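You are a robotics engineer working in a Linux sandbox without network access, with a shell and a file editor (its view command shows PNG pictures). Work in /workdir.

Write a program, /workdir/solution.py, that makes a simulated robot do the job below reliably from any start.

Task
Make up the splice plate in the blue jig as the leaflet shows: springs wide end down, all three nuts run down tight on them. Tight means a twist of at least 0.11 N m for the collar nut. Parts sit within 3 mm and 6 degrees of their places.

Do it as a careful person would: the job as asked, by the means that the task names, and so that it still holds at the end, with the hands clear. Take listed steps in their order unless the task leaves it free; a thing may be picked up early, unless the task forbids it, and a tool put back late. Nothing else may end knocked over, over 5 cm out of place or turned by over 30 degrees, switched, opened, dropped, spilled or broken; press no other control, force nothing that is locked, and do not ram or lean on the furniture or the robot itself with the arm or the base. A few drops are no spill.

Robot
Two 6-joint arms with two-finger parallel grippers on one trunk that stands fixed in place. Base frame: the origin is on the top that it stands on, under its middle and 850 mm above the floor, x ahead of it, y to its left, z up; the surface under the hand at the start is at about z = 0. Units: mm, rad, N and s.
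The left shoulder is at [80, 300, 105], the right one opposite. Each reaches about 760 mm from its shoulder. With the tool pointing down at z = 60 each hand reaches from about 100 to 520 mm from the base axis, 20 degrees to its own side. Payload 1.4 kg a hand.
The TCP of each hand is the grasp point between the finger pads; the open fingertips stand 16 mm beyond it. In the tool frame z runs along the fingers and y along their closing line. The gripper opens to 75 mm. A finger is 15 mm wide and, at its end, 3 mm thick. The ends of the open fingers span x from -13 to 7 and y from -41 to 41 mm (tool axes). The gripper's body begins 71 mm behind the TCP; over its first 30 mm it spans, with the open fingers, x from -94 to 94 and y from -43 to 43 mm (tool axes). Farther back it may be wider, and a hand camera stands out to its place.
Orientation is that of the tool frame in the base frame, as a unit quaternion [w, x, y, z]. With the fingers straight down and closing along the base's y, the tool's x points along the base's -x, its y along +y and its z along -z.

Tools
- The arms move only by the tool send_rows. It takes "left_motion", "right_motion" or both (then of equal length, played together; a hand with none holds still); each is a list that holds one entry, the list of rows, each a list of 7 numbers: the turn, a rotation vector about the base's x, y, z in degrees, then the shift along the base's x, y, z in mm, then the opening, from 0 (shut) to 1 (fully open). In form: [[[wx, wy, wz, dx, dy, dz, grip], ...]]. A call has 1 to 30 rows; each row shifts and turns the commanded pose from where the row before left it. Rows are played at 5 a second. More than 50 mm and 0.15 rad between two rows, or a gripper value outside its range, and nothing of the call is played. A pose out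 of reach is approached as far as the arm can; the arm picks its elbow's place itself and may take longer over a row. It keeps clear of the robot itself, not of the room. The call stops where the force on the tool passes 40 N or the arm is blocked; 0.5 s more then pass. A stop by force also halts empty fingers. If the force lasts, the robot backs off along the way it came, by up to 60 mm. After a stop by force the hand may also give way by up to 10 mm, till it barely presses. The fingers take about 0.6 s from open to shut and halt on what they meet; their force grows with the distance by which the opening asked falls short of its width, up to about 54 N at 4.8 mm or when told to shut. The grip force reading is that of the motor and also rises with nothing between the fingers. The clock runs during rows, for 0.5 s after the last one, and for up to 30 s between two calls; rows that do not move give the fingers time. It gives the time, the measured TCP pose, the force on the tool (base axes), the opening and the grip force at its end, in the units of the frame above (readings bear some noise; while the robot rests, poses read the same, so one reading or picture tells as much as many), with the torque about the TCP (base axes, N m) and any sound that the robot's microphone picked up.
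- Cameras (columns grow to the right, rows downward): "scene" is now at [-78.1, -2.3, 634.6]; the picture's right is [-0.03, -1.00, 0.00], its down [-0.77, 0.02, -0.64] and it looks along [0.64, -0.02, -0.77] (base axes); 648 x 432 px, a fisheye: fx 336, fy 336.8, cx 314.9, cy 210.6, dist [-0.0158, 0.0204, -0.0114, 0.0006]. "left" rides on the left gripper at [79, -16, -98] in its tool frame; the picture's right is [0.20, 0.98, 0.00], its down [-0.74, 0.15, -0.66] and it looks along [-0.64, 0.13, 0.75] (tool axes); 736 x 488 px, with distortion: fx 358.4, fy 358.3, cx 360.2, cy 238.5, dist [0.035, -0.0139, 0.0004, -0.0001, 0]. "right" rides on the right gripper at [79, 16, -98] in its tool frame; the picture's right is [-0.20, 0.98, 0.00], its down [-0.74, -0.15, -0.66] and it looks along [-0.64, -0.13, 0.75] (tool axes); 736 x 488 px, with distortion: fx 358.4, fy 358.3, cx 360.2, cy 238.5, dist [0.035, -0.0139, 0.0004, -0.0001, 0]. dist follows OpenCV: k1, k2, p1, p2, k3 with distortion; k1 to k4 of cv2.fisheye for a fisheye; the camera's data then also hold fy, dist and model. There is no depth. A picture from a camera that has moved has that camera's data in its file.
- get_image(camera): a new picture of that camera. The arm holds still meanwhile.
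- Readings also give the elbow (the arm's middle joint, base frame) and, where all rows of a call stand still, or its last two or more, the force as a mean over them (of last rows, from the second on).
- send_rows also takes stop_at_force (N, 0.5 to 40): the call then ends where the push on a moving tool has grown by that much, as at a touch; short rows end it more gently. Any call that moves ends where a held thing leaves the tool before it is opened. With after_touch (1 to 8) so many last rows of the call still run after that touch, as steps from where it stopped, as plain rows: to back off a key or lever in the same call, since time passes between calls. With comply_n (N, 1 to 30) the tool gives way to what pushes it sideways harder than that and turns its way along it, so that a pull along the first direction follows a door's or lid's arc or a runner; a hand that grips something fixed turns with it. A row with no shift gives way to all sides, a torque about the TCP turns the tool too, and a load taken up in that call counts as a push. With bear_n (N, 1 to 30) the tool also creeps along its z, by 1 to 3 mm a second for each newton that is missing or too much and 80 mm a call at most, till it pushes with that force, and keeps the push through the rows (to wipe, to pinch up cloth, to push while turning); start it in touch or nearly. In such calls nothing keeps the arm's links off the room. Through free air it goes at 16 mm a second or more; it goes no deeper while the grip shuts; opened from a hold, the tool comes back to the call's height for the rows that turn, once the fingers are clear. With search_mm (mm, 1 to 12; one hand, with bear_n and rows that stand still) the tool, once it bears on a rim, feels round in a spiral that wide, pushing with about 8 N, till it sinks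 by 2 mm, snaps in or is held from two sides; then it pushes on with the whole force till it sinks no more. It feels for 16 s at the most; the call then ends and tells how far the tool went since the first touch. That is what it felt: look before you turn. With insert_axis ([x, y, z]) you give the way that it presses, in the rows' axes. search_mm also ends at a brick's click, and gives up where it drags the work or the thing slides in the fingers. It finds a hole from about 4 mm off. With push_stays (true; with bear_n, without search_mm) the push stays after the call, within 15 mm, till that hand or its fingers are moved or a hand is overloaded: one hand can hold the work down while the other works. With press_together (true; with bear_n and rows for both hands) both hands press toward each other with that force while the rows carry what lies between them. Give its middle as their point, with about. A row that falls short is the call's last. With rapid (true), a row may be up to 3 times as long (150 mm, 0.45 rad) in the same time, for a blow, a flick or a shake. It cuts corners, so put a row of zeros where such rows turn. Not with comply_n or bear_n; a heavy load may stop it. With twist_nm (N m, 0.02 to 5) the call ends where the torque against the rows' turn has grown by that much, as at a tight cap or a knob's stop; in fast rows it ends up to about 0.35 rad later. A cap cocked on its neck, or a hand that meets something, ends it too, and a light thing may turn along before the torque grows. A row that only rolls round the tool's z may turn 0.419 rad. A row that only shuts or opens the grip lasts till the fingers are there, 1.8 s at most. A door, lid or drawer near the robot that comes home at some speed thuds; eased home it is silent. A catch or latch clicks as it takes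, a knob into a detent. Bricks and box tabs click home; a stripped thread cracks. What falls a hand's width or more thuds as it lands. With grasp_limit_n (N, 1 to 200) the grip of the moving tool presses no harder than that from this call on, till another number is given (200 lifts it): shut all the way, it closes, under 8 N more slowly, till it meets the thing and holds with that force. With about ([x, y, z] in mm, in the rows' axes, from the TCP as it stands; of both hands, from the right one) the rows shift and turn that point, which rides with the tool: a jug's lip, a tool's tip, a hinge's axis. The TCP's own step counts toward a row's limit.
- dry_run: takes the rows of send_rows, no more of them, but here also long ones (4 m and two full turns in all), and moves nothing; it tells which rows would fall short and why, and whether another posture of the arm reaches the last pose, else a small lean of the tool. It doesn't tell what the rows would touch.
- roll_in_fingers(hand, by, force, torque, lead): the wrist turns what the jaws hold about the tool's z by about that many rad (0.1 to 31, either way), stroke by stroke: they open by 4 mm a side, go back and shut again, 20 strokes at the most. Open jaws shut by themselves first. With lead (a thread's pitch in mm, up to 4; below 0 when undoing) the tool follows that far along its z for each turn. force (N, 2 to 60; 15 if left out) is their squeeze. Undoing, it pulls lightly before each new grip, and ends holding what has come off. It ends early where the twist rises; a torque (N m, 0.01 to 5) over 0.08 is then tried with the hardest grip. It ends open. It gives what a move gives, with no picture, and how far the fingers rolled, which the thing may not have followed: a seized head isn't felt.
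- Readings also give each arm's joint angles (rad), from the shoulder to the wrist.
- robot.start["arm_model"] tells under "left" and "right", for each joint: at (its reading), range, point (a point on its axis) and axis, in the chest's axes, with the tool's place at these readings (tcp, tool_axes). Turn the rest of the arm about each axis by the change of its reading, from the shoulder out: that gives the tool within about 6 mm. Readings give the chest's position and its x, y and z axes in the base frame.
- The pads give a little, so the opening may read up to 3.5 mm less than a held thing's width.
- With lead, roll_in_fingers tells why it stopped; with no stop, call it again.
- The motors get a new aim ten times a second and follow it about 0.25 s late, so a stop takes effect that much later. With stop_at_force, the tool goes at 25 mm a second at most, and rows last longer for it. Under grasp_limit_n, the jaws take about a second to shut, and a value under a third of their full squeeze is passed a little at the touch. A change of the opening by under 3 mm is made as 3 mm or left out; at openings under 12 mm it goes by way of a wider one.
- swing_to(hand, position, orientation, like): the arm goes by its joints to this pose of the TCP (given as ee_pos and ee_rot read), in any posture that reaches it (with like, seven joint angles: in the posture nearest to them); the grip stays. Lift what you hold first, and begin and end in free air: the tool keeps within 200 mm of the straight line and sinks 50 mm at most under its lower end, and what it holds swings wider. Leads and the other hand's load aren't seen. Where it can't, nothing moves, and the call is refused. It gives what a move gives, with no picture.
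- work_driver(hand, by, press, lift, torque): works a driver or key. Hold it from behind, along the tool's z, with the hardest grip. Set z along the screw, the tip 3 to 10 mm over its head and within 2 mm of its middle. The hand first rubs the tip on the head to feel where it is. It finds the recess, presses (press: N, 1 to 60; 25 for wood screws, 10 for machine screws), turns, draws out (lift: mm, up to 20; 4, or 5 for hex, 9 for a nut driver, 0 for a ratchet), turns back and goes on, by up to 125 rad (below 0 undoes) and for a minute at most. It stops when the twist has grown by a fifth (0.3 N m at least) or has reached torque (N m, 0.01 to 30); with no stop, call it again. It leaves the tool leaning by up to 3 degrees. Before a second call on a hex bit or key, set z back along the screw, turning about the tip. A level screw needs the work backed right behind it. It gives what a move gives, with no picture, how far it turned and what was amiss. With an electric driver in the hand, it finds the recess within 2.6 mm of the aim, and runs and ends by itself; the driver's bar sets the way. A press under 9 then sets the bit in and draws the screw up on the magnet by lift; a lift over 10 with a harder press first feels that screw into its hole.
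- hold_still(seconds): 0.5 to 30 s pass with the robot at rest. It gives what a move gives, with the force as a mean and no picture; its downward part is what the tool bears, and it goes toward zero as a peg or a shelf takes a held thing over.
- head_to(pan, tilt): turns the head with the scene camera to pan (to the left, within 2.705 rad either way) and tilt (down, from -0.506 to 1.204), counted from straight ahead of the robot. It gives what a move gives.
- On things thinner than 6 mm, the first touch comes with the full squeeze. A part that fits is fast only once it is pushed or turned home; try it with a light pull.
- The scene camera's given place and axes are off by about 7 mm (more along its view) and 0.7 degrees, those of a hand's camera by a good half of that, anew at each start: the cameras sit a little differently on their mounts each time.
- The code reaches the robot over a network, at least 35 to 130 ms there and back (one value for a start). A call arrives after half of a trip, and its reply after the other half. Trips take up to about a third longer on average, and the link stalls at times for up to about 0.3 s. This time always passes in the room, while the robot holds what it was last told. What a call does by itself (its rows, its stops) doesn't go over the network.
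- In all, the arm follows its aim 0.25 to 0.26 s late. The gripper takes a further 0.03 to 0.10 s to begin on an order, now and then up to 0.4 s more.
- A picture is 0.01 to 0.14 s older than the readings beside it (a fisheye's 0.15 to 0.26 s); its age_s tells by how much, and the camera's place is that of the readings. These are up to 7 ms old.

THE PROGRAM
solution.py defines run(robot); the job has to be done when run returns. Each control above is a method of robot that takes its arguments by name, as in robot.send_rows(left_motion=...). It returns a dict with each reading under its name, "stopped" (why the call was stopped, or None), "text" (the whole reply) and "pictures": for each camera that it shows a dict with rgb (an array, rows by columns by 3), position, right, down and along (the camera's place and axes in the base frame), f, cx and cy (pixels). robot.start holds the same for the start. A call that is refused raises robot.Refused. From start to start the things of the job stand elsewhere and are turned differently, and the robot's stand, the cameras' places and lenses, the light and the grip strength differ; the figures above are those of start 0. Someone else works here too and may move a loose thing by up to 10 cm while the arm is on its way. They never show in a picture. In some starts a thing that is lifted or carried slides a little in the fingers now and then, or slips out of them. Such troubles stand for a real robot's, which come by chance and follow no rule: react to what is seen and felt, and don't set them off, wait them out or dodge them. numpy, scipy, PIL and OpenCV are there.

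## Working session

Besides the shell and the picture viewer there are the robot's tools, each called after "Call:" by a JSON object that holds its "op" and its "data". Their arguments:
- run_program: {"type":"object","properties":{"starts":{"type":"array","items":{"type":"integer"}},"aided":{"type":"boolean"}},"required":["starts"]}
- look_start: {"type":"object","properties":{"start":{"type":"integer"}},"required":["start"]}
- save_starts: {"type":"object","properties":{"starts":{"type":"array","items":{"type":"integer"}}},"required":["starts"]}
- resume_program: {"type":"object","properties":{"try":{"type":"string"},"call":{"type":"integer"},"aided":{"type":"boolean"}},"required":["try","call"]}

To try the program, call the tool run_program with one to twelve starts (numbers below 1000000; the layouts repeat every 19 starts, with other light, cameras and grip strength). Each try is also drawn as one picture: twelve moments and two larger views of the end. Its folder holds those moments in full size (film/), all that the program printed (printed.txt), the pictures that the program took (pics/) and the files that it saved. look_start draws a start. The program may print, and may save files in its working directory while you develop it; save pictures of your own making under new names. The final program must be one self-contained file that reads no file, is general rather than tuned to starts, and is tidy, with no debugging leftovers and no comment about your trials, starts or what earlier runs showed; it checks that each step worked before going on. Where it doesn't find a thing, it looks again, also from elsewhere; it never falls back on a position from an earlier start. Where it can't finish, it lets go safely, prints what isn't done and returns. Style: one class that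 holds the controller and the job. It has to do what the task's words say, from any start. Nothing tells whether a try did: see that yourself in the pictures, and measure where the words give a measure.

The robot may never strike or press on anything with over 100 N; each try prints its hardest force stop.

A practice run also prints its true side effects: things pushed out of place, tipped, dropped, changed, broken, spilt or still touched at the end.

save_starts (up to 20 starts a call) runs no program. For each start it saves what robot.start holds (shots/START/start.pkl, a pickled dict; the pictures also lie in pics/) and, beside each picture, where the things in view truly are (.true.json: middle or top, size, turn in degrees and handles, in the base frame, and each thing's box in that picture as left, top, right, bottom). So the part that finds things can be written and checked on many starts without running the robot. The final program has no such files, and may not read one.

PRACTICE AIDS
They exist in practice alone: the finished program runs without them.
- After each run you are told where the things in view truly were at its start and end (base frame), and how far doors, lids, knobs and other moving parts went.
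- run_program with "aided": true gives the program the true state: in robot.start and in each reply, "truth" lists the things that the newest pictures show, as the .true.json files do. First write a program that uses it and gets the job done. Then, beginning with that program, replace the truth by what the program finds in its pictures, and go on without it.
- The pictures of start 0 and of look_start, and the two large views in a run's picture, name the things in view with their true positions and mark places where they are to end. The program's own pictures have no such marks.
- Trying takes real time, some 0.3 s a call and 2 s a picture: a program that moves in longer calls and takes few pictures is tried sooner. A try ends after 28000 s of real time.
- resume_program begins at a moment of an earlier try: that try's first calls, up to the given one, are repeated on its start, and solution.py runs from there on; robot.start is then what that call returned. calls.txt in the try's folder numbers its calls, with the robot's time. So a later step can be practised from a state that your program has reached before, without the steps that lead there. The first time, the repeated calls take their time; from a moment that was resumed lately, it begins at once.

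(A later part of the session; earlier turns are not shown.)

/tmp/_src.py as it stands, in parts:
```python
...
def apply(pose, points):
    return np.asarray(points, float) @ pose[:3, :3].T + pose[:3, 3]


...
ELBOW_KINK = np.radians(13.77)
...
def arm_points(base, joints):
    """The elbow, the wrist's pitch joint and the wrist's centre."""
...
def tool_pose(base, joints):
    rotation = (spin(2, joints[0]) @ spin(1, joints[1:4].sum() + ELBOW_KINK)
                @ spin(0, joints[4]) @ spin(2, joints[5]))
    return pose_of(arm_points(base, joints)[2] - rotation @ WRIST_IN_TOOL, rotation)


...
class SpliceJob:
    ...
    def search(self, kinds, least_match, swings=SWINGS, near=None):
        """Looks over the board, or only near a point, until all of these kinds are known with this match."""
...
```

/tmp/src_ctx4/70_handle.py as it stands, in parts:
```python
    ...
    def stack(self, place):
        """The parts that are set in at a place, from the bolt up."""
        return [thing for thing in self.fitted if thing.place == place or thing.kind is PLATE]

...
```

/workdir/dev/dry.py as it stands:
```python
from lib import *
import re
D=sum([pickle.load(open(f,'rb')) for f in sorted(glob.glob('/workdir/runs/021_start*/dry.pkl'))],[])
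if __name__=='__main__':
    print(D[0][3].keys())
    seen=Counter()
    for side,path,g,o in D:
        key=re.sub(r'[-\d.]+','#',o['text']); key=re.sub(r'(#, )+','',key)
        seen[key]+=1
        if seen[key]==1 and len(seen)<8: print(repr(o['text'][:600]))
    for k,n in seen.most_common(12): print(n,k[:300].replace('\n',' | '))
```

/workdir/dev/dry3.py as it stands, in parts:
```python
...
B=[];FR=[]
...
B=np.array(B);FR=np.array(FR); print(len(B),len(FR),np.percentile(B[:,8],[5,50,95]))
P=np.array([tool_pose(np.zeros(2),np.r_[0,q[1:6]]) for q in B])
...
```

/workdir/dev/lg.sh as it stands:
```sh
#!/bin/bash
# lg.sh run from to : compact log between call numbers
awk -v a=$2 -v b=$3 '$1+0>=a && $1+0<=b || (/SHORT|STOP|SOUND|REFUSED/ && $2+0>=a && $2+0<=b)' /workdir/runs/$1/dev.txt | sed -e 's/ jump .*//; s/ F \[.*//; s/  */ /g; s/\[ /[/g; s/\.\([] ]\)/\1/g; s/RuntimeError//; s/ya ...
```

View /workdir/v/a.png

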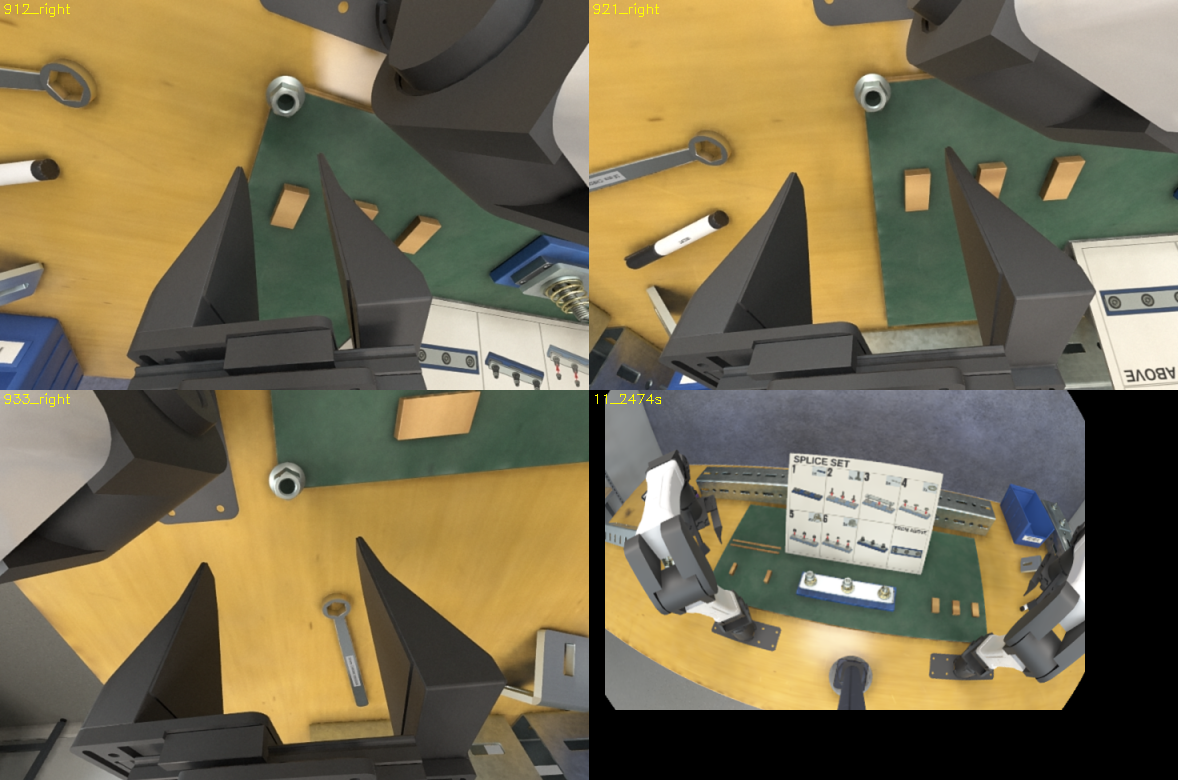

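```bash
cd /workdir/dev; sed -i '/^import matplotlib/,/^plt.tight/d' dry3.py; cat >> dry3.py <<'E'
keep=lambda Q:np.array([np.hypot(*apply(tool_pose(np.array([60,300*q[6]]),q[:6]),(-43,0,-80))[:2])>230 for q in Q])
kb=keep(B); B=B[kb]; FR=FR[keep(FR)]; print('kept',len(B),len(FR))
def prep(Q): return np.array([tool_pose(np.zeros(2),np.r_[0,q[1:6]]) for q in Q]),np.array([arm_points(np.zeros(2),np.r_[0,q[1:6]]) for q in Q])
(PB,AB),(PF,AF)=prep(B),prep(FR); S=np.array([20,0,105.])
def seg(X,a,b):
    d=b-a; t=np.clip(((X-a)*d).sum(-1)/(d*d).sum(-1),0,1); return np.linalg.norm(X-a-t[...,None]*d,axis=-1)
def parts(p,P,A,K):
    h=p[:4*K].reshape(K,4); b=p[4*K:]
    X=np.einsum('nij,kj->nki',P[:,:3,:3],h[:,:3])+P[:,None,:3,3]
    d1=seg(X,np.array([0,0,-50.]),np.array([0,0,b[0]]))-h[:,3]
    d2=np.linalg.norm(X-np.array([b[1],0,b[2]]),axis=-1)-b[3]-h[:,3]
    d3=seg(X,S,A[:,None,0])-b[4]-h[:,3]
    return np.stack([d1,d2,d3],1)
def clear(p,P,A,K): return parts(p,P,A,K).reshape(len(P),-1).min(1)
rng=np.random.default_rng(0)
for K in (2,3,5):
    best=None
    for trial in range(6):
        h0=np.array([(-43,0,-90,95),(0,0,-10,60),(70,0,-95,80),(-43,0,-160,85),(-20,0,-50,80)])[:K]+rng.normal(0,8,(K,4))*[1,0,1,1]
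        p0=np.r_[h0.ravel(),60,20,105,0,-10]+rng.normal(0,3,4*K+5)
        f=lambda p:np.r_[clear(p,PB,AB,K),np.minimum(0,clear(p,PF,AF,K)),.02*(p-p0)]
        r=least_squares(f,p0,loss='soft_l1',f_scale=3,max_nfev=60)
        if best is None or r.cost<best.cost: best=r
    p=best.x; c=clear(p,PB,AB,K); print(K,'cost %.0f'%best.cost,p[:4*K].reshape(K,4).round().tolist(),p[4*K:].round(),'bound',np.percentile(c,[1,5,25,50,75,95,99]),'free',np.percentile(clear(p,PF,AF,K),[0,1,5]),np.bincount(parts(p,PB,AB,K).reshape(len(PB),-1).argmin(1),minlength=3*K).reshape(3,K).tolist())
E
time OMP_NUM_THREADS=1 python dry3.py
```

```text
846 866 [3. 6. 9.]
kept 678 725
2 cost 10215 [[109.0, -1.0, -125.0, 21.0], [-31.0, -0.0, -73.0, 98.0]] [ 56. 171. 126. -75.  18.] bound [-16.96 -10.11  -3.91   1.01   5.48  17.19  25.1 ] free [-25.86 -13.92  -6.57] [[0, 0], [0, 176], [82, 420]]
3 cost 13065 [[-34.0, -0.0, -71.0, 92.0], [-17.0, 1.0, -33.0, 77.0], [69.0, 2.0, -86.0, 56.0]] [59. 56. 99. -6.  1.] bound [-20.03 -12.82  -4.08   0.57   6.85  24.76  34.61] free [-24.   -12.18  -4.56] [[0, 0, 0], [363, 120, 144], [0, 0, 51]]
5 cost 12177 [[-70.0, -1.0, -63.0, 87.0], [-18.0, 0.0, -27.0, 79.0], [69.0, 2.0, -88.0, 60.0], [-43.0, -0.0, -147.0, 67.0], [-25.0, -0.0, -61.0, 91.0]] [61. 53. 97. -7.  0.] bound [-22.69 -14.85  -3.22   0.52   5.39  24.75  35.23] free [-20.32 -13.9   -3.12] [[0, 0, 0, 0, 0], [85, 63, 131, 0, 330], [0, 0, 69, 0, 0]]
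real	0m17.171s
user	0m17.116s
sys	0m0.048s
```

```bash
cd /workdir/dev; cat > dry4.py <<'E'
from dry import *
rows=[]
for side,path,g,o in D:
    m=re.search(r'\(row (\d+): ',o['text']); k=int(m.group(1)) if m else 31
    for i in range(max(8,min(k,30)-3),31):
        if i>k: break
        q=path[i]; P=tool_pose(np.zeros(2),np.r_[0,q[1:]]); tip=apply(P,(0,0,14))
        if np.hypot(*tip[:2])<118 and tip[2]<34 and (i==min(k-1,30)): rows.append((round(np.degrees(q[5])),round(np.degrees(q[1]+q[2]+q[3]+ELBOW_KINK))-180,round(np.degrees(q[4])),round(np.hypot(*tip[:2])),round(tip[2]),round(np.degrees(q[3])),'end' if k==31 else 'edge'))
print('roll, inward lean, wristyaw, r, z, pitch'); 
for r in sorted(rows): print(r)
E
OMP_NUM_THREADS=1 python dry4.py
```

```text
roll, inward lean, wristyaw, r, z, pitch
(-101, 17, -22, 116, 19, 72, 'edge')
(-69, 12, -5, 110, 34, 72, 'edge')
(-43, -5, -18, 106, 3, 58, 'end')
(-42, 12, 8, 115, 32, 67, 'edge')
(-41, 5, 4, 114, 34, 66, 'edge')
(-36, 6, 4, 113, 24, 64, 'end')
(-35, 11, 7, 103, 5, 60, 'edge')
(-34, 7, 5, 105, 20, 63, 'edge')
(-31, -15, -10, 116, 29, 60, 'edge')
(-31, -12, -12, 108, 34, 63, 'edge')
(-31, 24, 16, 115, 31, 69, 'edge')
(-28, 17, 9, 97, 25, 67, 'edge')
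(-26, 0, 11, 117, 32, 63, 'end')
(-26, 27, 14, 98, 30, 70, 'edge')
(-25, 27, 13, 116, 16, 66, 'edge')
(-23, -2, -1, 97, 18, 62, 'edge')
(-22, -2, -1, 101, 33, 65, 'end')
(-15, 20, 6, 86, 28, 69, 'end')
(-11, 14, 3, 101, 13, 63, 'edge')
(-11, 32, 7, 90, 20, 70, 'edge')
(-11, 33, 7, 104, 3, 67, 'end')
(-8, 21, 3, 92, 9, 64, 'edge')
(-6, 13, 7, 105, 24, 65, 'edge')
(-6, 33, 4, 92, 3, 67, 'end')
(-5, 27, 2, 105, 26, 71, 'edge')
(-4, 25, 3, 112, 11, 67, 'edge')
(-4, 29, 2, 98, 25, 71, 'end')
(-3, 23, 1, 116, 28, 70, 'end')
(1, 22, -1, 114, 13, 66, 'edge')
(2, 22, -1, 111, 25, 69, 'edge')
(2, 32, -14, 106, 15, 69, 'edge')
(3, 24, 8, 110, 17, 67, 'edge')
(4, 34, 8, 104, 17, 71, 'edge')
(5, 23, -2, 108, 34, 71, 'edge')
(7, 26, -4, 106, 12, 67, 'edge')
(7, 29, -4, 117, 33, 74, 'edge')
(8, 30, -5, 118, 28, 73, 'edge')
(8, 31, -5, 112, 7, 68, 'edge')
(10, 18, 1, 108, 33, 70, 'edge')
(10, 33, -7, 83, 6, 67, 'edge')
(11, 12, -12, 94, 32, 68, 'edge')
(11, 14, -3, 109, 6, 61, 'edge')
(11, 22, -3, 112, 20, 67, 'end')
(12, 32, -8, 87, 28, 72, 'edge')
(13, 2, -8, 94, 21, 63, 'edge')
(14, 33, -10, 99, 27, 72, 'end')
(15, 2, -1, 94, 30, 66, 'edge')
(18, 15, -5, 109, 9, 62, 'edge')
(20, 22, -24, 109, 9, 60, 'end')
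(20, 30, -12, 107, 18, 69, 'end')
(21, 17, -7, 112, 29, 68, 'edge')
(22, 11, -5, 101, 9, 61, 'end')
(28, 22, -12, 97, 25, 68, 'edge')
(29, 5, -3, 96, 14, 62, 'edge')
(29, 26, -16, 117, 32, 70, 'edge')
(33, 21, -15, 108, 22, 66, 'edge')
(34, 8, -8, 109, 18, 62, 'edge')
(34, 26, -19, 112, 16, 64, 'edge')
(38, 32, -10, 95, 14, 68, 'end')
(40, 4, -4, 115, 16, 61, 'edge')
(51, 12, 0, 112, 16, 65, 'end')
(54, 5, 9, 114, 3, 59, 'edge')
```

```bash
cd /workdir; dev/lg.sh 020_start146 120 150; grep -h -B3 -A3 "robot's body" runs/018_start125/dev.txt runs/017_start97/dev.txt | cut -c1-170 | head -40; grep -c REFUSED runs/0{16,17,18,20}_start*/dev.txt | grep -v ":0"
```

```text
 120 t219 locate 1.00 bolt [165.6 465.2 2.5] lean 95.1 yaw -173 | true [165 466 6] tilt 90 yaw 5
 122 t221 locate 1.00 bolt [166.2 464.6 2.1] lean 100.1 yaw -175 | true [165 466 6] tilt 90 yaw 5
 131 t229 adv 9 short 3.3 miss [1.8 2.1 4.2]
 132 t230 width 10.7
 134 t232 load 0.47 d [-2 0 5 18 2 8] bolt [171.9 466.4 18.9] lean 100.5 yaw -171 | true [170 469 28] tilt 89 yaw 8
 136 t234 load 0.69 d [3 -1 -6 19 1 7] bolt [168 465.2 50 ] lean 90.5 yaw -174 | true [167 466 52] tilt 79 yaw 6
 REFUSED 136 send_rows row 1 steps farther than a row can; nothing moved
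 SHORT 137 left hand out of reach, approached as far as the arm can: row 1 (row 1: joint 4 at its end (1 is at the shoulder); short by 19.0 mm and 0.332 rad)
 138 t236 adv 2 short 64.4 miss [-8.5 -2.7 66.6]
 REFUSED 138 send_rows row 1 steps farther than a row can; nothing moved
 SHORT 139 left hand out of reach, approached as far as the arm can: row 1 (row 1: joint 4 at its end (1 is at the shoulder); short by 18.0 mm and 0.349 rad)
 SHORT 140 left hand out of reach, approached as far as the arm can: row 1 (row 1: joint 4 at its end (1 is at the shoulder); short by 5.0 mm and 0.0 rad)
 140 t238 adv 2 short 67.1 miss [-9.6 -3.9 68.2]
 REFUSED 140 send_rows row 1 steps farther than a row can; nothing moved
 SHORT 141 left hand out of reach, approached as far as the arm can: row 1 (row 1: joint 4 at its end (1 is at the shoulder); short by 18.0 mm and 0.332 rad)
 142 t239 adv 2 short 69.1 miss [-11.9 -6.5 74.3]
 SHORT 144 left hand out of reach, approached as far as the arm can: row 1 (row 1: joint 4 at its end (1 is at the shoulder); short by 9.0 mm and 0.017 rad)
 145 t243 let go bolt [162.2 460.7 59.6] lean 90.0 yaw -174 | true [161 459 6] tilt 90 yaw 2
 146 t243 locate 0.59 bolt [161.3 458.9 6.2] lean 90.8 yaw -178 | true [161 459 6] tilt 90 yaw 2
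 146 t243 ATTEMPT bolt 100.0 cpu 71
 146 t243 plan bolt 100.0 (left, lean, 60, lvl, 27, bite, 8, open, 30.5, give, 0.0, relay)
 148 t247 locate 0.60 bolt [161.8 458.3 5.2] lean 94.6 yaw -178 | true [161 459 6] tilt 90 yaw 2
 SHORT 149 left hand out of reach, approached as far as the arm can: row 3 (row 3: joint 4 at its end (1 is at the shoulder); short by 4.0 mm and 0.052 rad)
 150 t250 locate 0.60 bolt [162 458 4.3] lean 97.1 yaw -178 | true [161 459 6] tilt 90 yaw 2
1016 t1423 FITTED washer 0.0 [('plate', [0, 1, 40], 0, 90), ('bolt', [0, 0, 52], 0, -90), ('washer', [-1, 0, 44], 180, 75)]
CHECKPOINT washer-100 1017
1017 t1424 ATTEMPT washer -100.0 cpu 345
   SHORT 1018 left hand out of reach, approached as far as the arm can: row 20 (row 20: the arm would meet the robot's body; short by 5.0 mm and 0.052 rad)
1019 t1429  FORGET 0.58 washer [-166.4   99.3    8.2] lean 22.3 yaw -50 | true [-168.   83.   17.] tilt 90 yaw 8.0
1019 t1429 TROUBLE RuntimeError('the washer is no longer where it was seen') ['attempt', 'bring', 'approach', 'locate', 'locate']
   SHORT 1021 left hand out of reach, approached as far as the arm can: row 5 (row 5: joint 4 at its end (1 is at the shoulder); short by 7.0 mm and 0.0 rad)
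--
1044 t1512 search {} ['washer']
1047 t1522  note 0.60 washer [-166.9   98.8    7.9] lean 21.2 yaw -41 | true [-168.   83.   17.] tilt 90 yaw 8.0
1047 t1522 searched; missing []
   SHORT 1049 left hand out of reach, approached as far as the arm can: row 10 (row 10: the arm would meet the robot's body; short by 10.0 mm and 0.052 rad)
1050 t1532  FORGET 0.60 washer [-166.9   98.8    7.9] lean 21.2 yaw -41 | true [-168.   83.   17.] tilt 90 yaw 8.0
1050 t1532 TROUBLE RuntimeError('the washer is no longer where it was seen') ['attempt', 'bring', 'approach', 'locate', 'locate']
   SHORT 1052 left hand out of reach, approached as far as the arm can: row 5 (row 5: joint 4 at its end (1 is at the shoulder); short by 7.0 mm and 0.0 rad)
--
1071 t1602 search {} ['washer']
1074 t1611  note 0.59 washer [-166.8   98.1    7. ] lean 18.0 yaw -69 | true [-168.   83.   17.] tilt 90 yaw 8.0
1074 t1611 searched; missing []
   SHORT 1076 left hand out of reach, approached as far as the arm can: row 10 (row 10: the arm would meet the robot's body; short by 7.0 mm and 0.035 rad)
1077 t1624  FORGET 0.59 washer [-166.8   98.1    7. ] lean 18.0 yaw -69 | true [-168.   83.   17.] tilt 90 yaw 8.0
1077 t1624 TROUBLE RuntimeError('the washer is no longer where it was seen') ['attempt', 'bring', 'approach', 'locate', 'locate']
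   SHORT 1079 left hand out of reach, approached as far as the arm can: row 5 (row 5: joint 4 at its end (1 is at the shoulder); short by 3.0 mm and 0.0 rad)
--
1100 t1703 search {} ['washer']
1103 t1713  note 0.59 washer [-166.9   99.4    7.7] lean 20.4 yaw -44 | true [-168.   83.   17.] tilt 90 yaw 8.0
1103 t1713 searched; missing []
   SHORT 1105 left hand out of reach, approached as far as the arm can: row 10 (row 10: the arm would meet the robot's body; short by 8.0 mm and 0.035 rad)
1106 t1723  FORGET 0.59 washer [-166.9   99.4    7.7] lean 20.4 yaw -44 | true [-168.   83.   17.] tilt 90 yaw 8.0
1106 t1723  note 0.36 nut [-134.2  360.6   11.2] lean 110.0 yaw -107 | true [  68. -201.   19.] tilt 0 yaw -71.0
1106 t1723 TROUBLE RuntimeError('the washer is no longer where it was seen') ['attempt', 'bring', 'approach', 'locate', 'locate']
--
1131 t1806 search {} ['washer']
1134 t1816  note 0.59 washer [-166.8   98.5    8.1] lean 22.0 yaw -42 | true [-168.   83.   17.] tilt 90 yaw 8.0
1134 t1816 searched; missing []
   SHORT 1136 left hand out of reach, approached as far as the arm can: row 10 (row 10: the arm would meet the robot's body; short by 8.0 mm and 0.035 rad)
1137 t1826  FORGET 0.59 washer [-166.8   98.5    8.1] lean 22.0 yaw -42 | true [-168.   83.   17.] tilt 90 yaw 8.0
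1137 t1826  note 0.40 nut [-135.2  358.    11.2] lean 109.9 yaw -104 | true [  68. -201.   19.] tilt 0 yaw -71.0
1137 t1826 TROUBLE RuntimeError('the washer is no longer where it was seen') ['attempt', 'bring', 'approach', 'locate', 'locate']
--
runs/017_start106/dev.txt:11
runs/018_start125/dev.txt:2
runs/020_start146/dev.txt:3
runs/020_start148/dev.txt:2
```

```bash
cd /workdir; dev/lg.sh 020_start153 300 700 | grep "washer\|UNFIT\|PINCH\|FITTED\|bolt" | grep -v "plan\|load\|locate" | head -60
```

```text
 313 t428 let go bolt [0.2 -100.4 50.3] lean 0.3 yaw 90 | true [0 -99 52] tilt 0 yaw -90
 314 t428 seat 0.64 bolt [0.5 -99.5 52 ] lean 0.2 yaw 90 | true [0 -99 52] tilt 0 yaw -90
 314 t428 merged 0.64 bolt [0.5 -99.5 52 ] lean 0.2 yaw 90 | true [0 -99 52] tilt 0 yaw -90
 314 t428 FITTED bolt -100.0 [(bolt, [0, -99, 52], 0, -90)]
 360 t483 FITTED plate 0.0 [(plate, [0, 0, 40], 0, 90), (bolt, [0, 0, 52], 0, 89)]
 361 t484 ATTEMPT washer 100.0 cpu 78
 375 t509 bolt True bolt [-0.3 100.3 52 ] lean 0.0 yaw 90 | true [0 100 52] tilt 0 yaw 91
 405 t536 let go washer [-0.2 100.4 51.8] lean 0.2 yaw 150 | true [-2 101 45] tilt 0 yaw 66
 406 t536 seat 0.64 washer [-2 100.7 44.5] lean 0.1 yaw 90 | true [-2 101 45] tilt 0 yaw 66
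 408 t540 seat 0.70 washer [-1.6 100.5 44.5] lean 0.1 yaw 90 | true [-2 101 45] tilt 0 yaw 66
 408 t540 merged 0.70 washer [-1.7 100.7 44.5] lean 0.1 yaw 90 | true [-2 101 45] tilt 0 yaw 66
 408 t540 FITTED washer 100.0 [(bolt, [0, 100, 52], 0, 91), (washer, [-2, 101, 45], 0, 66)]
 409 t541 ATTEMPT washer 0.0 cpu 80
 422 t563 bolt True bolt [0.1 -0 52 ] lean 0.0 yaw 90 | true [0 0 52] tilt 0 yaw 89
 451 t588 let go washer [-0.5 0.9 52.8] lean 0.3 yaw -45 | true [0 1 44] tilt 0 yaw -135
 452 t588 seat 0.63 washer [0.2 1 44.5] lean 0.1 yaw 90 | true [0 1 44] tilt 0 yaw -135
 456 t601 seat 0.76 washer [0.3 0.6 44.5] lean 0.0 yaw 90 | true [0 1 44] tilt 0 yaw -135
 456 t601 merged 0.76 washer [0.3 0.9 44.5] lean 0.0 yaw 90 | true [0 1 44] tilt 0 yaw -135
 456 t601 FITTED washer 0.0 [(plate, [0, 0, 40], 0, 90), (bolt, [0, 0, 52], 0, 89), (washer, [0, 1, 44], 0, -135)]
 457 t602 ATTEMPT washer -100.0 cpu 81
 471 t627 bolt True bolt [0.3 -99.7 52 ] lean 0.0 yaw 90 | true [0 -99 52] tilt 0 yaw -90
 498 t650 let go washer [0.6 -99.1 52.2] lean 0.1 yaw 30 | true [2 -100 44] tilt 0 yaw -61
 499 t650 seat 0.62 washer [2.3 -99.8 44.5] lean 0.1 yaw 90 | true [2 -100 44] tilt 0 yaw -61
 501 t653 seat 0.52 washer [1.3 -100.5 44.5] lean 0.2 yaw 90 | true [2 -100 44] tilt 0 yaw -61
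 501 t653 merged 0.62 washer [1.7 -100.5 44.5] lean 0.1 yaw 90 | true [2 -100 44] tilt 0 yaw -61
 501 t653 FITTED washer -100.0 [(bolt, [0, -99, 52], 0, -90), (washer, [2, -100, 44], 0, -61)]
 511 t673 seat 0.71 washer [-1.8 100.7 44.5] lean 0.1 yaw 90 | true [-2 101 44] tilt 0 yaw 66
 513 t678 seat 0.54 washer [-1.7 101.2 44.5] lean 0.1 yaw 90 | true [-2 101 44] tilt 0 yaw 66
 513 t678 merged 0.71 washer [-1.9 101.1 44.5] lean 0.1 yaw 90 | true [-2 101 44] tilt 0 yaw 66
 528 t700 bolt False bolt [-0.3 100.3 52 ] lean 0.0 yaw 90 | true [0 100 52] tilt 0 yaw 91
 561 t732 PINCH spring [-1.9 101.6 57 ] lean 0.1 yaw 90 | true [-2 102 57] tilt 0 yaw 56
 583 t760 FITTED spring 100.0 [(bolt, [0, 100, 52], 0, 91), (washer, [-2, 101, 44], 0, 65), (spring, [1, 99, 57], 0, 53)]
 587 t768 seat 0.77 washer [0.3 0.6 44.5] lean 0.0 yaw 90 | true [0 1 44] tilt 0 yaw -135
 589 t773 seat 0.52 washer [0.2 0.9 44.5] lean 0.1 yaw 90 | true [0 1 44] tilt 0 yaw -135
 589 t773 merged 0.77 washer [0.3 0.6 44.5] lean 0.0 yaw 90 | true [0 1 44] tilt 0 yaw -135
```

```bash
cd /workdir; wc -l src/*.py; cat dev/build.sh; cat dev/sub.py
```

```text
    83 src/10_geometry.py
   202 src/20_shapes.py
   200 src/25_parts.py
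   247 src/30_vision.py
   194 src/35_recognise.py
    74 src/40_arm.py
   148 src/50_job.py
    93 src/55_motion.py
   222 src/60_plan.py
   166 src/65_moves.py
   107 src/70_measure.py
   211 src/75_handle.py
    75 src/80_nuts.py
   149 src/85_job.py
  2171 total
#!/bin/bash
# build.sh [experiment file]: concatenates src (+ experiment) into solution.py
cd /workdir
cat src/*.py > /tmp/sol.py
if [ -n "$1" ]; then cat dev/devjob.py "$1" >> /tmp/sol.py; fi
python -c "import ast;ast.parse(open('/tmp/sol.py').read())" && cp /tmp/sol.py solution.py && wc -l solution.py
import re
def sub(f,a,b):
    f='/workdir/src/'+f; s=open(f).read(); assert s.count(a)==1,(f,a,s.count(a)); open(f,'w').write(s.replace(a,b))
def func(f,name,text,indent='    '):
    """replaces a whole function/method (with its decorator)"""
    f='/workdir/src/'+f; s=open(f).read()
    m=re.search(r'^(%s@\w+.*\n)?%sdef %s\(.*?(?=^\n+%s(def |@|# -)|^\n\n\S|\Z)'%(indent,indent,name,indent),s,flags=re.S|re.M) if False else None
    L=s.split('\n'); i=[k for k,l in enumerate(L) if l.startswith(f'{indent}def {name}(')]; assert len(i)==1,(f,name); i=i[0]; j=i+1
    while j<len(L) and (not L[j].strip() or L[j].startswith(indent+' ')): j+=1
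    while not L[j-1].strip(): j-=1
    if L[i-1].startswith(indent+'@'): i-=1
    new=text.strip('\n').split('\n') if text else []
    if not text: j+=1 if indent else 2
    open(f,'w').write('\n'.join(L[:i]+new+L[j:]))
```

```bash
cd /workdir; cat src/40_arm.py src/50_job.py src/55_motion.py
```

```text
# ------------------------------------------------------------------------------------------ arm
# Joint angles: azimuth, shoulder, elbow bend, wrist pitch, wrist yaw, roll.

SHOULDER_OUT, SHOULDER_UP, UPPER_ARM, FOREARM, WRIST_LINK = 20.0, 105.0, 264.05, 252.2, 74.0
ELBOW_KINK = np.radians(13.77)
WRIST_IN_TOOL = np.array([-43.0, 0.0, -167.0])
JOINT_LOW = np.radians([-140, -85, 14, -86, -86, -116])
JOINT_HIGH = np.radians([140, 115, 158, 86.5, 86, 116])
DOWN = np.diag([-1.0, 1.0, -1.0])
STILL = np.zeros(6)
PARKED, TUCKED = np.radians([-19, 95, 78, 0]), np.radians([-22, 85, 80, 0])
TRAVEL_HEIGHT, APPROACH = 100.0, 55.0
STRIDE, PRESS, MOST_LAG, TOUCH = 2.5, 4.0, 6.0, 6.0
SURVEY = ((-40, 130), (-20, 310), (100, 440), (190, 340), (50, 0),
          (-40, -130), (-20, -330), (100, -250), (110, -430), (200, -340))
LOOKOUTS = np.array([(x, y, 20.0) for x, y in (*SURVEY, *product(range(-110, 280, 40), range(-480, 481, 40)))])
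LOOKOUTS = LOOKOUTS[leaflet_solid(LOOKOUTS) > 10]
RELAY_SPOTS = np.array([(x, y, BOARD_TOP) for x, y in product((-66, -20, 30, 190), range(-390, 391, 30))
                        if x < LEAFLET_FOOT or abs(y) > LEAFLET_SIDE + 70])
SWINGS, HEADINGS = (0, 55, -55), range(0, 360, 30)


def arm_points(base, joints):
    """The elbow, the wrist's pitch joint and the wrist's centre."""
    azimuth, shoulder, bend, pitch = joints[:4]
    slopes = shoulder + np.array([0, bend, bend + ELBOW_KINK + pitch])
    lengths = np.array([UPPER_ARM, FOREARM, WRIST_LINK])
    out = SHOULDER_OUT + np.cumsum(lengths * np.sin(slopes))
    return np.c_[base[0] + out * np.cos(azimuth), base[1] + out * np.sin(azimuth),
                 SHOULDER_UP + np.cumsum(lengths * np.cos(slopes))]


def spin(axis, angle):
    cos, sin, (i, j) = np.cos(angle), np.sin(angle), ((axis + 1) % 3, (axis + 2) % 3)
    matrix = np.eye(3)
    matrix[i, i], matrix[i, j], matrix[j, i], matrix[j, j] = cos, -sin, sin, cos
    return matrix


def tool_pose(base, joints):
    rotation = (spin(2, joints[0]) @ spin(1, joints[1:4].sum() + ELBOW_KINK)
                @ spin(0, joints[4]) @ spin(2, joints[5]))
    return pose_of(arm_points(base, joints)[2] - rotation @ WRIST_IN_TOOL, rotation)


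def joints_for(base, pose):
    """The joint angles for a tool pose; beyond reach the elbow comes out straight."""
    wrist = apply(pose, WRIST_IN_TOOL) - [base[0], base[1], SHOULDER_UP]
    azimuth = np.arctan2(wrist[1], wrist[0])
    local = spin(2, -azimuth) @ pose[:3, :3]
    slope = np.arctan2(local[0, 2], local[2, 2]) % (2 * np.pi)
    out = np.hypot(*wrist[:2]) - SHOULDER_OUT - WRIST_LINK * np.sin(slope)
    up = wrist[2] - WRIST_LINK * np.cos(slope)
    bend = np.arccos(np.clip((out ** 2 + up ** 2 - UPPER_ARM ** 2 - FOREARM ** 2) / (2 * UPPER_ARM * FOREARM), -1, 1))
    shoulder = np.arctan2(out, up) - np.arctan2(FOREARM * np.sin(bend), UPPER_ARM + FOREARM * np.cos(bend))
    return np.array([azimuth, shoulder, bend, slope - shoulder - bend - ELBOW_KINK,
                     np.arcsin(np.clip(-local[1, 2], -1, 1)), np.arctan2(local[1, 0], local[1, 1])])


def pointing(yaw, lean=0.0, sway=0.0):
    """The tool's rotation: fingers down, leaning away from the camera and swayed along their closing line."""
    return spin(2, np.radians(yaw)) @ DOWN @ spin(1, -np.radians(lean)) @ spin(0, np.radians(sway))


def joint_errors(joints, errors):
    """How far the true joint angles are from those read: six offsets, and four joints' sag."""
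    slopes = np.cumsum(joints[1:4]) + [0, 0, ELBOW_KINK]
    lever = np.sin(slopes)
    sag = [0, lever[0] + 0.7 * lever[1] - 1, lever[1] - 1 + 0.4 * lever[2], lever[2], np.sin(joints[4]), 0]
    return np.radians(errors[:6] + np.r_[0, errors[6:10], 0] * sag)


ERROR_SIGMAS = np.r_[1.2, 2.0, 2.5, 2.5, 2.0, 3.0, 0.8, 0.8, 0.8, 0.8, 1.5, 1.5, 1.5]


# ------------------------------------------------------------------------------------------ job

# After so many seconds no further attempt is begun.
PATIENCE = 3800.0


class SpliceJob:
    """Drives both arms through the leaflet's steps, checking each with the hand cameras."""

    def __init__(self, robot):
        self.robot = robot
        self.troubles = (RuntimeError, ValueError, cv2.error, robot.Refused)
        self.reading = robot.start
        self.stand = np.eye(4)
        self.state = np.zeros(3 + 2 * len(ERROR_SIGMAS))
        self.covariance = np.diag(np.r_[12.0, 12.0, 2.0, ERROR_SIGMAS, ERROR_SIGMAS] ** 2)
        self.arms = []
        for index, side in enumerate(('left', 'right')):
            first = 3 + index * len(ERROR_SIGMAS)
            arm = SimpleNamespace(side=side, base=np.array(robot.start['arm_model'][side]['point'][0][:2]),
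                                  errors=slice(first, first + len(ERROR_SIGMAS)), trim=np.eye(4), grip=1.0,
                                  calibrated=False, held=None, parked=False, last_view=pose_of(EZ * 999))
            arm.mount = inverse(self.read_pose(arm)) @ camera_pose(robot.start['pictures'][side])
            self.arms.append(arm)
        self.loose, self.fitted, self.vacated, self.lost_at, self.turning = [], [], [], {}, None
        self.unseen, self.tried, self.touch_ups, self.reviewed = dict.fromkeys(SWINGS, LOOKOUTS), [], Counter(), set()

    # ------------------------------------------------------------------ readings and calibration

    def read_pose(self, arm):
        w, x, y, z = self.reading[f'{arm.side}_ee_rot']
        return pose_of(self.reading[f'{arm.side}_ee_pos'], Rotation.from_quat([x, y, z, w]).as_matrix())

    def opening(self, arm):
        return self.reading[f'{arm.side}_width']

    def footing(self, state):
        """The robot's base frame within the jig's frame."""
        return pose_of((*state[:2], 0), spin(2, np.radians(state[2]))) @ self.stand

    def modelled(self, arm, joints, state):
        errors = state[arm.errors]
        true = tool_pose(arm.base, joints + joint_errors(joints, errors))
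        return self.footing(state) @ true @ pose_of(errors[10:])

    def tool(self, arm):
        """Where the tool truly is."""
        return arm.trim @ self.modelled(arm, joints_for(arm.base, self.read_pose(arm)), self.state)

    def joints_at(self, arm, pose):
        """The joint readings at which the tool truly has this pose."""
        errors = self.state[arm.errors]
        true = joints_for(arm.base, inverse(arm.trim @ self.footing(self.state)) @ pose @ pose_of(-errors[10:]))
        return true - joint_errors(true - joint_errors(true, errors), errors)

    def look(self, arm):
        """Takes a picture with the hand's camera and corrects the arm's model by what is fixed in it."""
        picture = self.robot.get_image(camera=arm.side)['pictures'][arm.side]
        arm.trim = np.eye(4)
        view = make_view(picture, arm.mount)
        self.mask_gripper(view, self.opening(arm))
        view.arm = arm
        self.register(view)
        arm.last_view = view.tool
        return view

    @staticmethod
    def mask_gripper(view, opening):
        """Marks what the gripper hides in a view whose pose is still that in the tool frame."""
        rail = [(x, y, z) for x in (10, -95) for y in (-opening / 2 - 26, opening / 2 + 26) for z in (-57, -68)]
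        solids = [finger_corners(opening, side)[:, i:i + 2].reshape(-1, 3)
                  for side in (-1, 1) for i in range(len(FINGER_Z) - 1)]
        for corners in solids + [rail]:
            cv2.fillConvexPoly(view.clear, cv2.convexHull(project(view, corners).round().astype(np.int32)), 0)
        view.clear = cv2.erode(view.clear, np.ones((9, 9), np.uint8))

    def calibrate_mount(self, arm, pictures):
        """Finds how the camera sits on the hand from pictures of the open fingers; tells whether it did."""
        edges = finger_edges(self.opening(arm))
        views = [make_view(picture, arm.mount) for picture in pictures]
        grain = cv2.GaussianBlur(np.mean([view.grain for view in views], 0), (0, 0), 1.2)
        right, down, along = arm.mount[:3, :3].T
        found = [(match, shift + depth * along) for depth in np.arange(-32, 32.1, 2) for match, shift in best_shifts(
            views[0], placed(pose_of(depth * along), edges), shift_grid(15, 0.5, (right, down)), grain)]
        fingers = pose_of(max(found, key=lambda best: best[0])[1])
        fingers = fit_pose(views, lambda view, pose: placed(pose, edges), fingers, fingers,
                           spread(5, 5, 5, 0.3, 0.3, 0.3), (4, 3, 2, 2, 2))
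        if min(max(support(view, half)[0] for view in views) for half in np.split(placed(fingers, edges), 2)) < 0.55:
            return False
        arm.mount = inverse(fingers) @ arm.mount
        return True

    def register(self, view):
        """Sets the view's pose by the jig and the board in it: one Kalman update of the arm's model."""
        arm = view.arm
        joints = joints_for(arm.base, self.read_pose(arm))
        expected = self.modelled(arm, joints, self.state)
        slopes = np.zeros((6, len(self.state)))
        for index in [0, 1, 2, *range(arm.errors.start, arm.errors.stop)]:
            changed = self.modelled(arm, joints, self.state + 0.01 * np.eye(len(self.state))[index])
            slopes[:, index] = step_between(expected, changed) / 0.01
        doubt = slopes @ self.covariance @ slopes.T + np.diag(np.square([1.0, 1.0, 1.0, 0.3, 0.3, 0.3]))
        stiffness = np.linalg.inv(doubt)
        view.pose = expected @ arm.mount
        eye, solid = view.pose[:3, 3], self.screen(arm, expected)
        board = unhidden(board_edges(), eye, solid, 300)
        border, fine = unhidden(blue_edges(eye), eye, solid, 60), unhidden(jig_edges(eye), eye, solid, 60)
        marks = np.vstack([fine, board, *self.bolt_marks(view, expected)])
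        blue, green = blueness(view), greenness(view)
        widest = np.clip(4 * np.sqrt(np.trace(doubt[:3, :3])), 20, 60)
        tool = expected
        for reach in [*np.geomspace(widest, 5, 2 + int(widest / 10)), 4, 4, 3, 2, 2]:
            sets = [(border, blue), (board, green)] if reach > 4 else [(marks, None)]
            found = [find_edges(view, edges, reach, shade) for edges, shade in sets]
            found = [(points, distance, -gradient) for points, distance, gradient in found]
            step, information = solve_step(found, tool[:3, 3], stiffness, step_between(expected, tool), reach / 2.5)
            tool = nudged(tool, step)
            view.pose = tool @ arm.mount
        view.anchored = support(view, fine)[0] > 0.4
        if arm.calibrated or view.anchored:
            gain = self.covariance @ slopes.T
            self.state = self.state + gain @ stiffness @ step_between(expected, tool)
            self.covariance -= gain @ information @ np.linalg.inv(np.eye(6) + doubt @ information) @ gain.T
            arm.trim = tool @ inverse(self.modelled(arm, joints, self.state))
        view.tool = self.tool(arm)
        view.pose = view.tool @ arm.mount
        view.opening = self.opening(arm)

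    def bolt_marks(self, view, tool):
        """The edges of the fitted bolts above the washers: marks near the work when the plate hides the jig."""
        for bolt in self.fitted:
            if bolt.kind is BOLT and bolt.place != self.turning:
                pose = pose_of((0, bolt.place, BOLT.seat), turn(EZ, 90))
                edges = part_edges(view, BOLT, pose, self.screen(view.arm, tool, bolt))
                yield edges[edges[:, 2] > SPRING.seat + 4]

    def screen(self, arm, tool, but=None):
        """The solid of all that is known to hide things from a hand's camera."""
        things = [(thing.kind, thing.pose) for thing in self.fitted if thing is not but]
        if arm.held and arm.held is not but:
            things.append((arm.held.kind, tool @ arm.held.pose))

        def solid(points):
            return np.min([jig_solid(points), leaflet_solid(points) - 4]
                          + [kind.solid(apply(inverse(pose), points)) - 1 for kind, pose in things], 0)
        return solid

    # ------------------------------------------------------------------------------------ motion

    def play(self, arm, steps, **options):
        """Plays steps of the tool in the base frame; tells whether they all ran before a twist ended them."""
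        rows = [[*map(float, step[3:]), *map(float, step[:3]), float(arm.grip)] for step in steps]
        for first in range(0, len(rows), 30):
            self.reading = self.robot.send_rows(**{f'{arm.side}_motion': [rows[first:first + 30]]}, **options)
            stopped = self.reading['stopped']
            if arm.held and (self.opening(arm) < arm.held.width - 6 or 'left the tool' in (stopped or '')):
                name, arm.held = arm.held.kind.name, None
                self.lost_at[name] = self.tool(arm)[:3, 3]
                raise RuntimeError(f'the {name} slipped out of the fingers')
            if stopped and 'twist_nm' in options and ('twist' in stopped or 'torque' in stopped):
                return False
            if stopped:
                raise RuntimeError(f'the {arm.side} arm was stopped: {stopped}')
        return True

    def step_to(self, arm, pose):
        return step_between(self.read_pose(arm), tool_pose(arm.base, self.joints_at(arm, pose)))

    def glide(self, arm, pose, pace=20.0, rest=0):
        """Moves the tool straight to a pose, by pace mm a row."""
        step = self.step_to(arm, pose)
        count = int(max(np.linalg.norm(step[:3]) / pace, np.linalg.norm(step[3:]) / min(pace / 2, 8))) + 1
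        self.play(arm, [step / count] * count + [STILL] * rest)

    def settle(self, arm, pose, within=0.7, tries=5):
        """Works off what friction and sag leave between the tool and a pose."""
        for _ in range(tries):
            step = self.step_to(arm, pose)
            miss = max(np.linalg.norm(step[:3] * [1, 1, 0.6]), 1.5 * np.linalg.norm(step[3:]))
            if miss < within:
                break
            if miss > 8:
                self.glide(arm, pose, 8, rest=1)
            else:
                self.play(arm, [step * max(0.55, 1 - 1 / miss), STILL])

    def sweep(self, arm, *poses):
        """Moves through poses with all joints turning evenly."""
        joints, path = joints_for(arm.base, self.read_pose(arm)), []
        for pose in poses:
            goal = self.joints_at(arm, pose)
            path += [tool_pose(arm.base, joints + share * (goal - joints)) for share in np.linspace(0, 1, 61)]
            joints = goal
        steps, last = [], path[0]
        for pose in path:
            step = step_between(last, pose)
            if np.linalg.norm(step[:3]) > 25 or np.linalg.norm(step[3:]) > 4.5 or pose is path[-1]:
                steps.append(step)
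                last = pose
        self.play(arm, steps + [STILL])

    def set_opening(self, arm, width, **options):
        arm.grip = np.clip(width / FULL_OPENING, 0, 1)
        self.play(arm, [STILL] * 3, **options)

    def push(self, arm, way):
        """The force with which the tool presses along a way."""
        return -way @ self.footing(self.state)[:3, :3] @ self.reading[f'{arm.side}_wrist_force']

    def advance(self, arm, goal, way=-EZ, gate=None, free=0.0, press=False, least=np.inf):
        """Feels the tool along a way to a pose, and tells how many mm short of it it was stopped.

        The line is held until the gate, that many mm before the goal; from there the parts guide it.
        The strides are longer while more than free mm are left. A touch shows as a rise of the push over
        the least that was read; the push is then let off, unless it is to press.
        """
        lag, waits, heading = 0.0, 0, np.r_[way @ self.footing(self.state)[:3, :3], 0, 0, 0]
        left = (goal[:3, 3] - self.tool(arm)[:3, 3]) @ way
        while left > 0.6:
            aside = 0.55 * self.step_to(arm, shifted(goal, -left * way))
            ahead = max(min(STRIDE, 0.85 * left), min(8.0, 0.7 * (left - free)) if free else 0)
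            if gate is not None and left - ahead < gate:
                if left > gate - 0.7 and np.linalg.norm(aside[:3]) > 0.35 and waits < 4:
                    ahead, waits = max(0.0, left - gate - 0.5), waits + 1
                elif left < gate - 3:
                    aside *= 0.3
            self.play(arm, [aside + ahead * heading])
            now = (goal[:3, 3] - self.tool(arm)[:3, 3]) @ way
            lag, left, least = max(0.0, lag + ahead - (left - now)), now, min(least + 0.5, self.push(arm, way))
            if lag > MOST_LAG or (self.push(arm, way) > least + TOUCH and lag > 1):
                if not press:
                    self.play(arm, [-0.8 * lag * heading])
                break
        return left

    def roll(self, arm, start, degrees, pace, sink=0.0, **options):
        """Turns the tool from a pose about the upright through its TCP; tells whether it got all the way."""
        path = [tool_pose(arm.base, self.joints_at(arm, nudged(start, share * np.r_[0, 0, -sink, 0, 0, degrees])))
                for share in np.linspace(0, 1, 2 + int(abs(degrees) / pace))]
        return self.play(arm, [step_between(*pair) for pair in zip(path, path[1:])] + [STILL], **options)
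```

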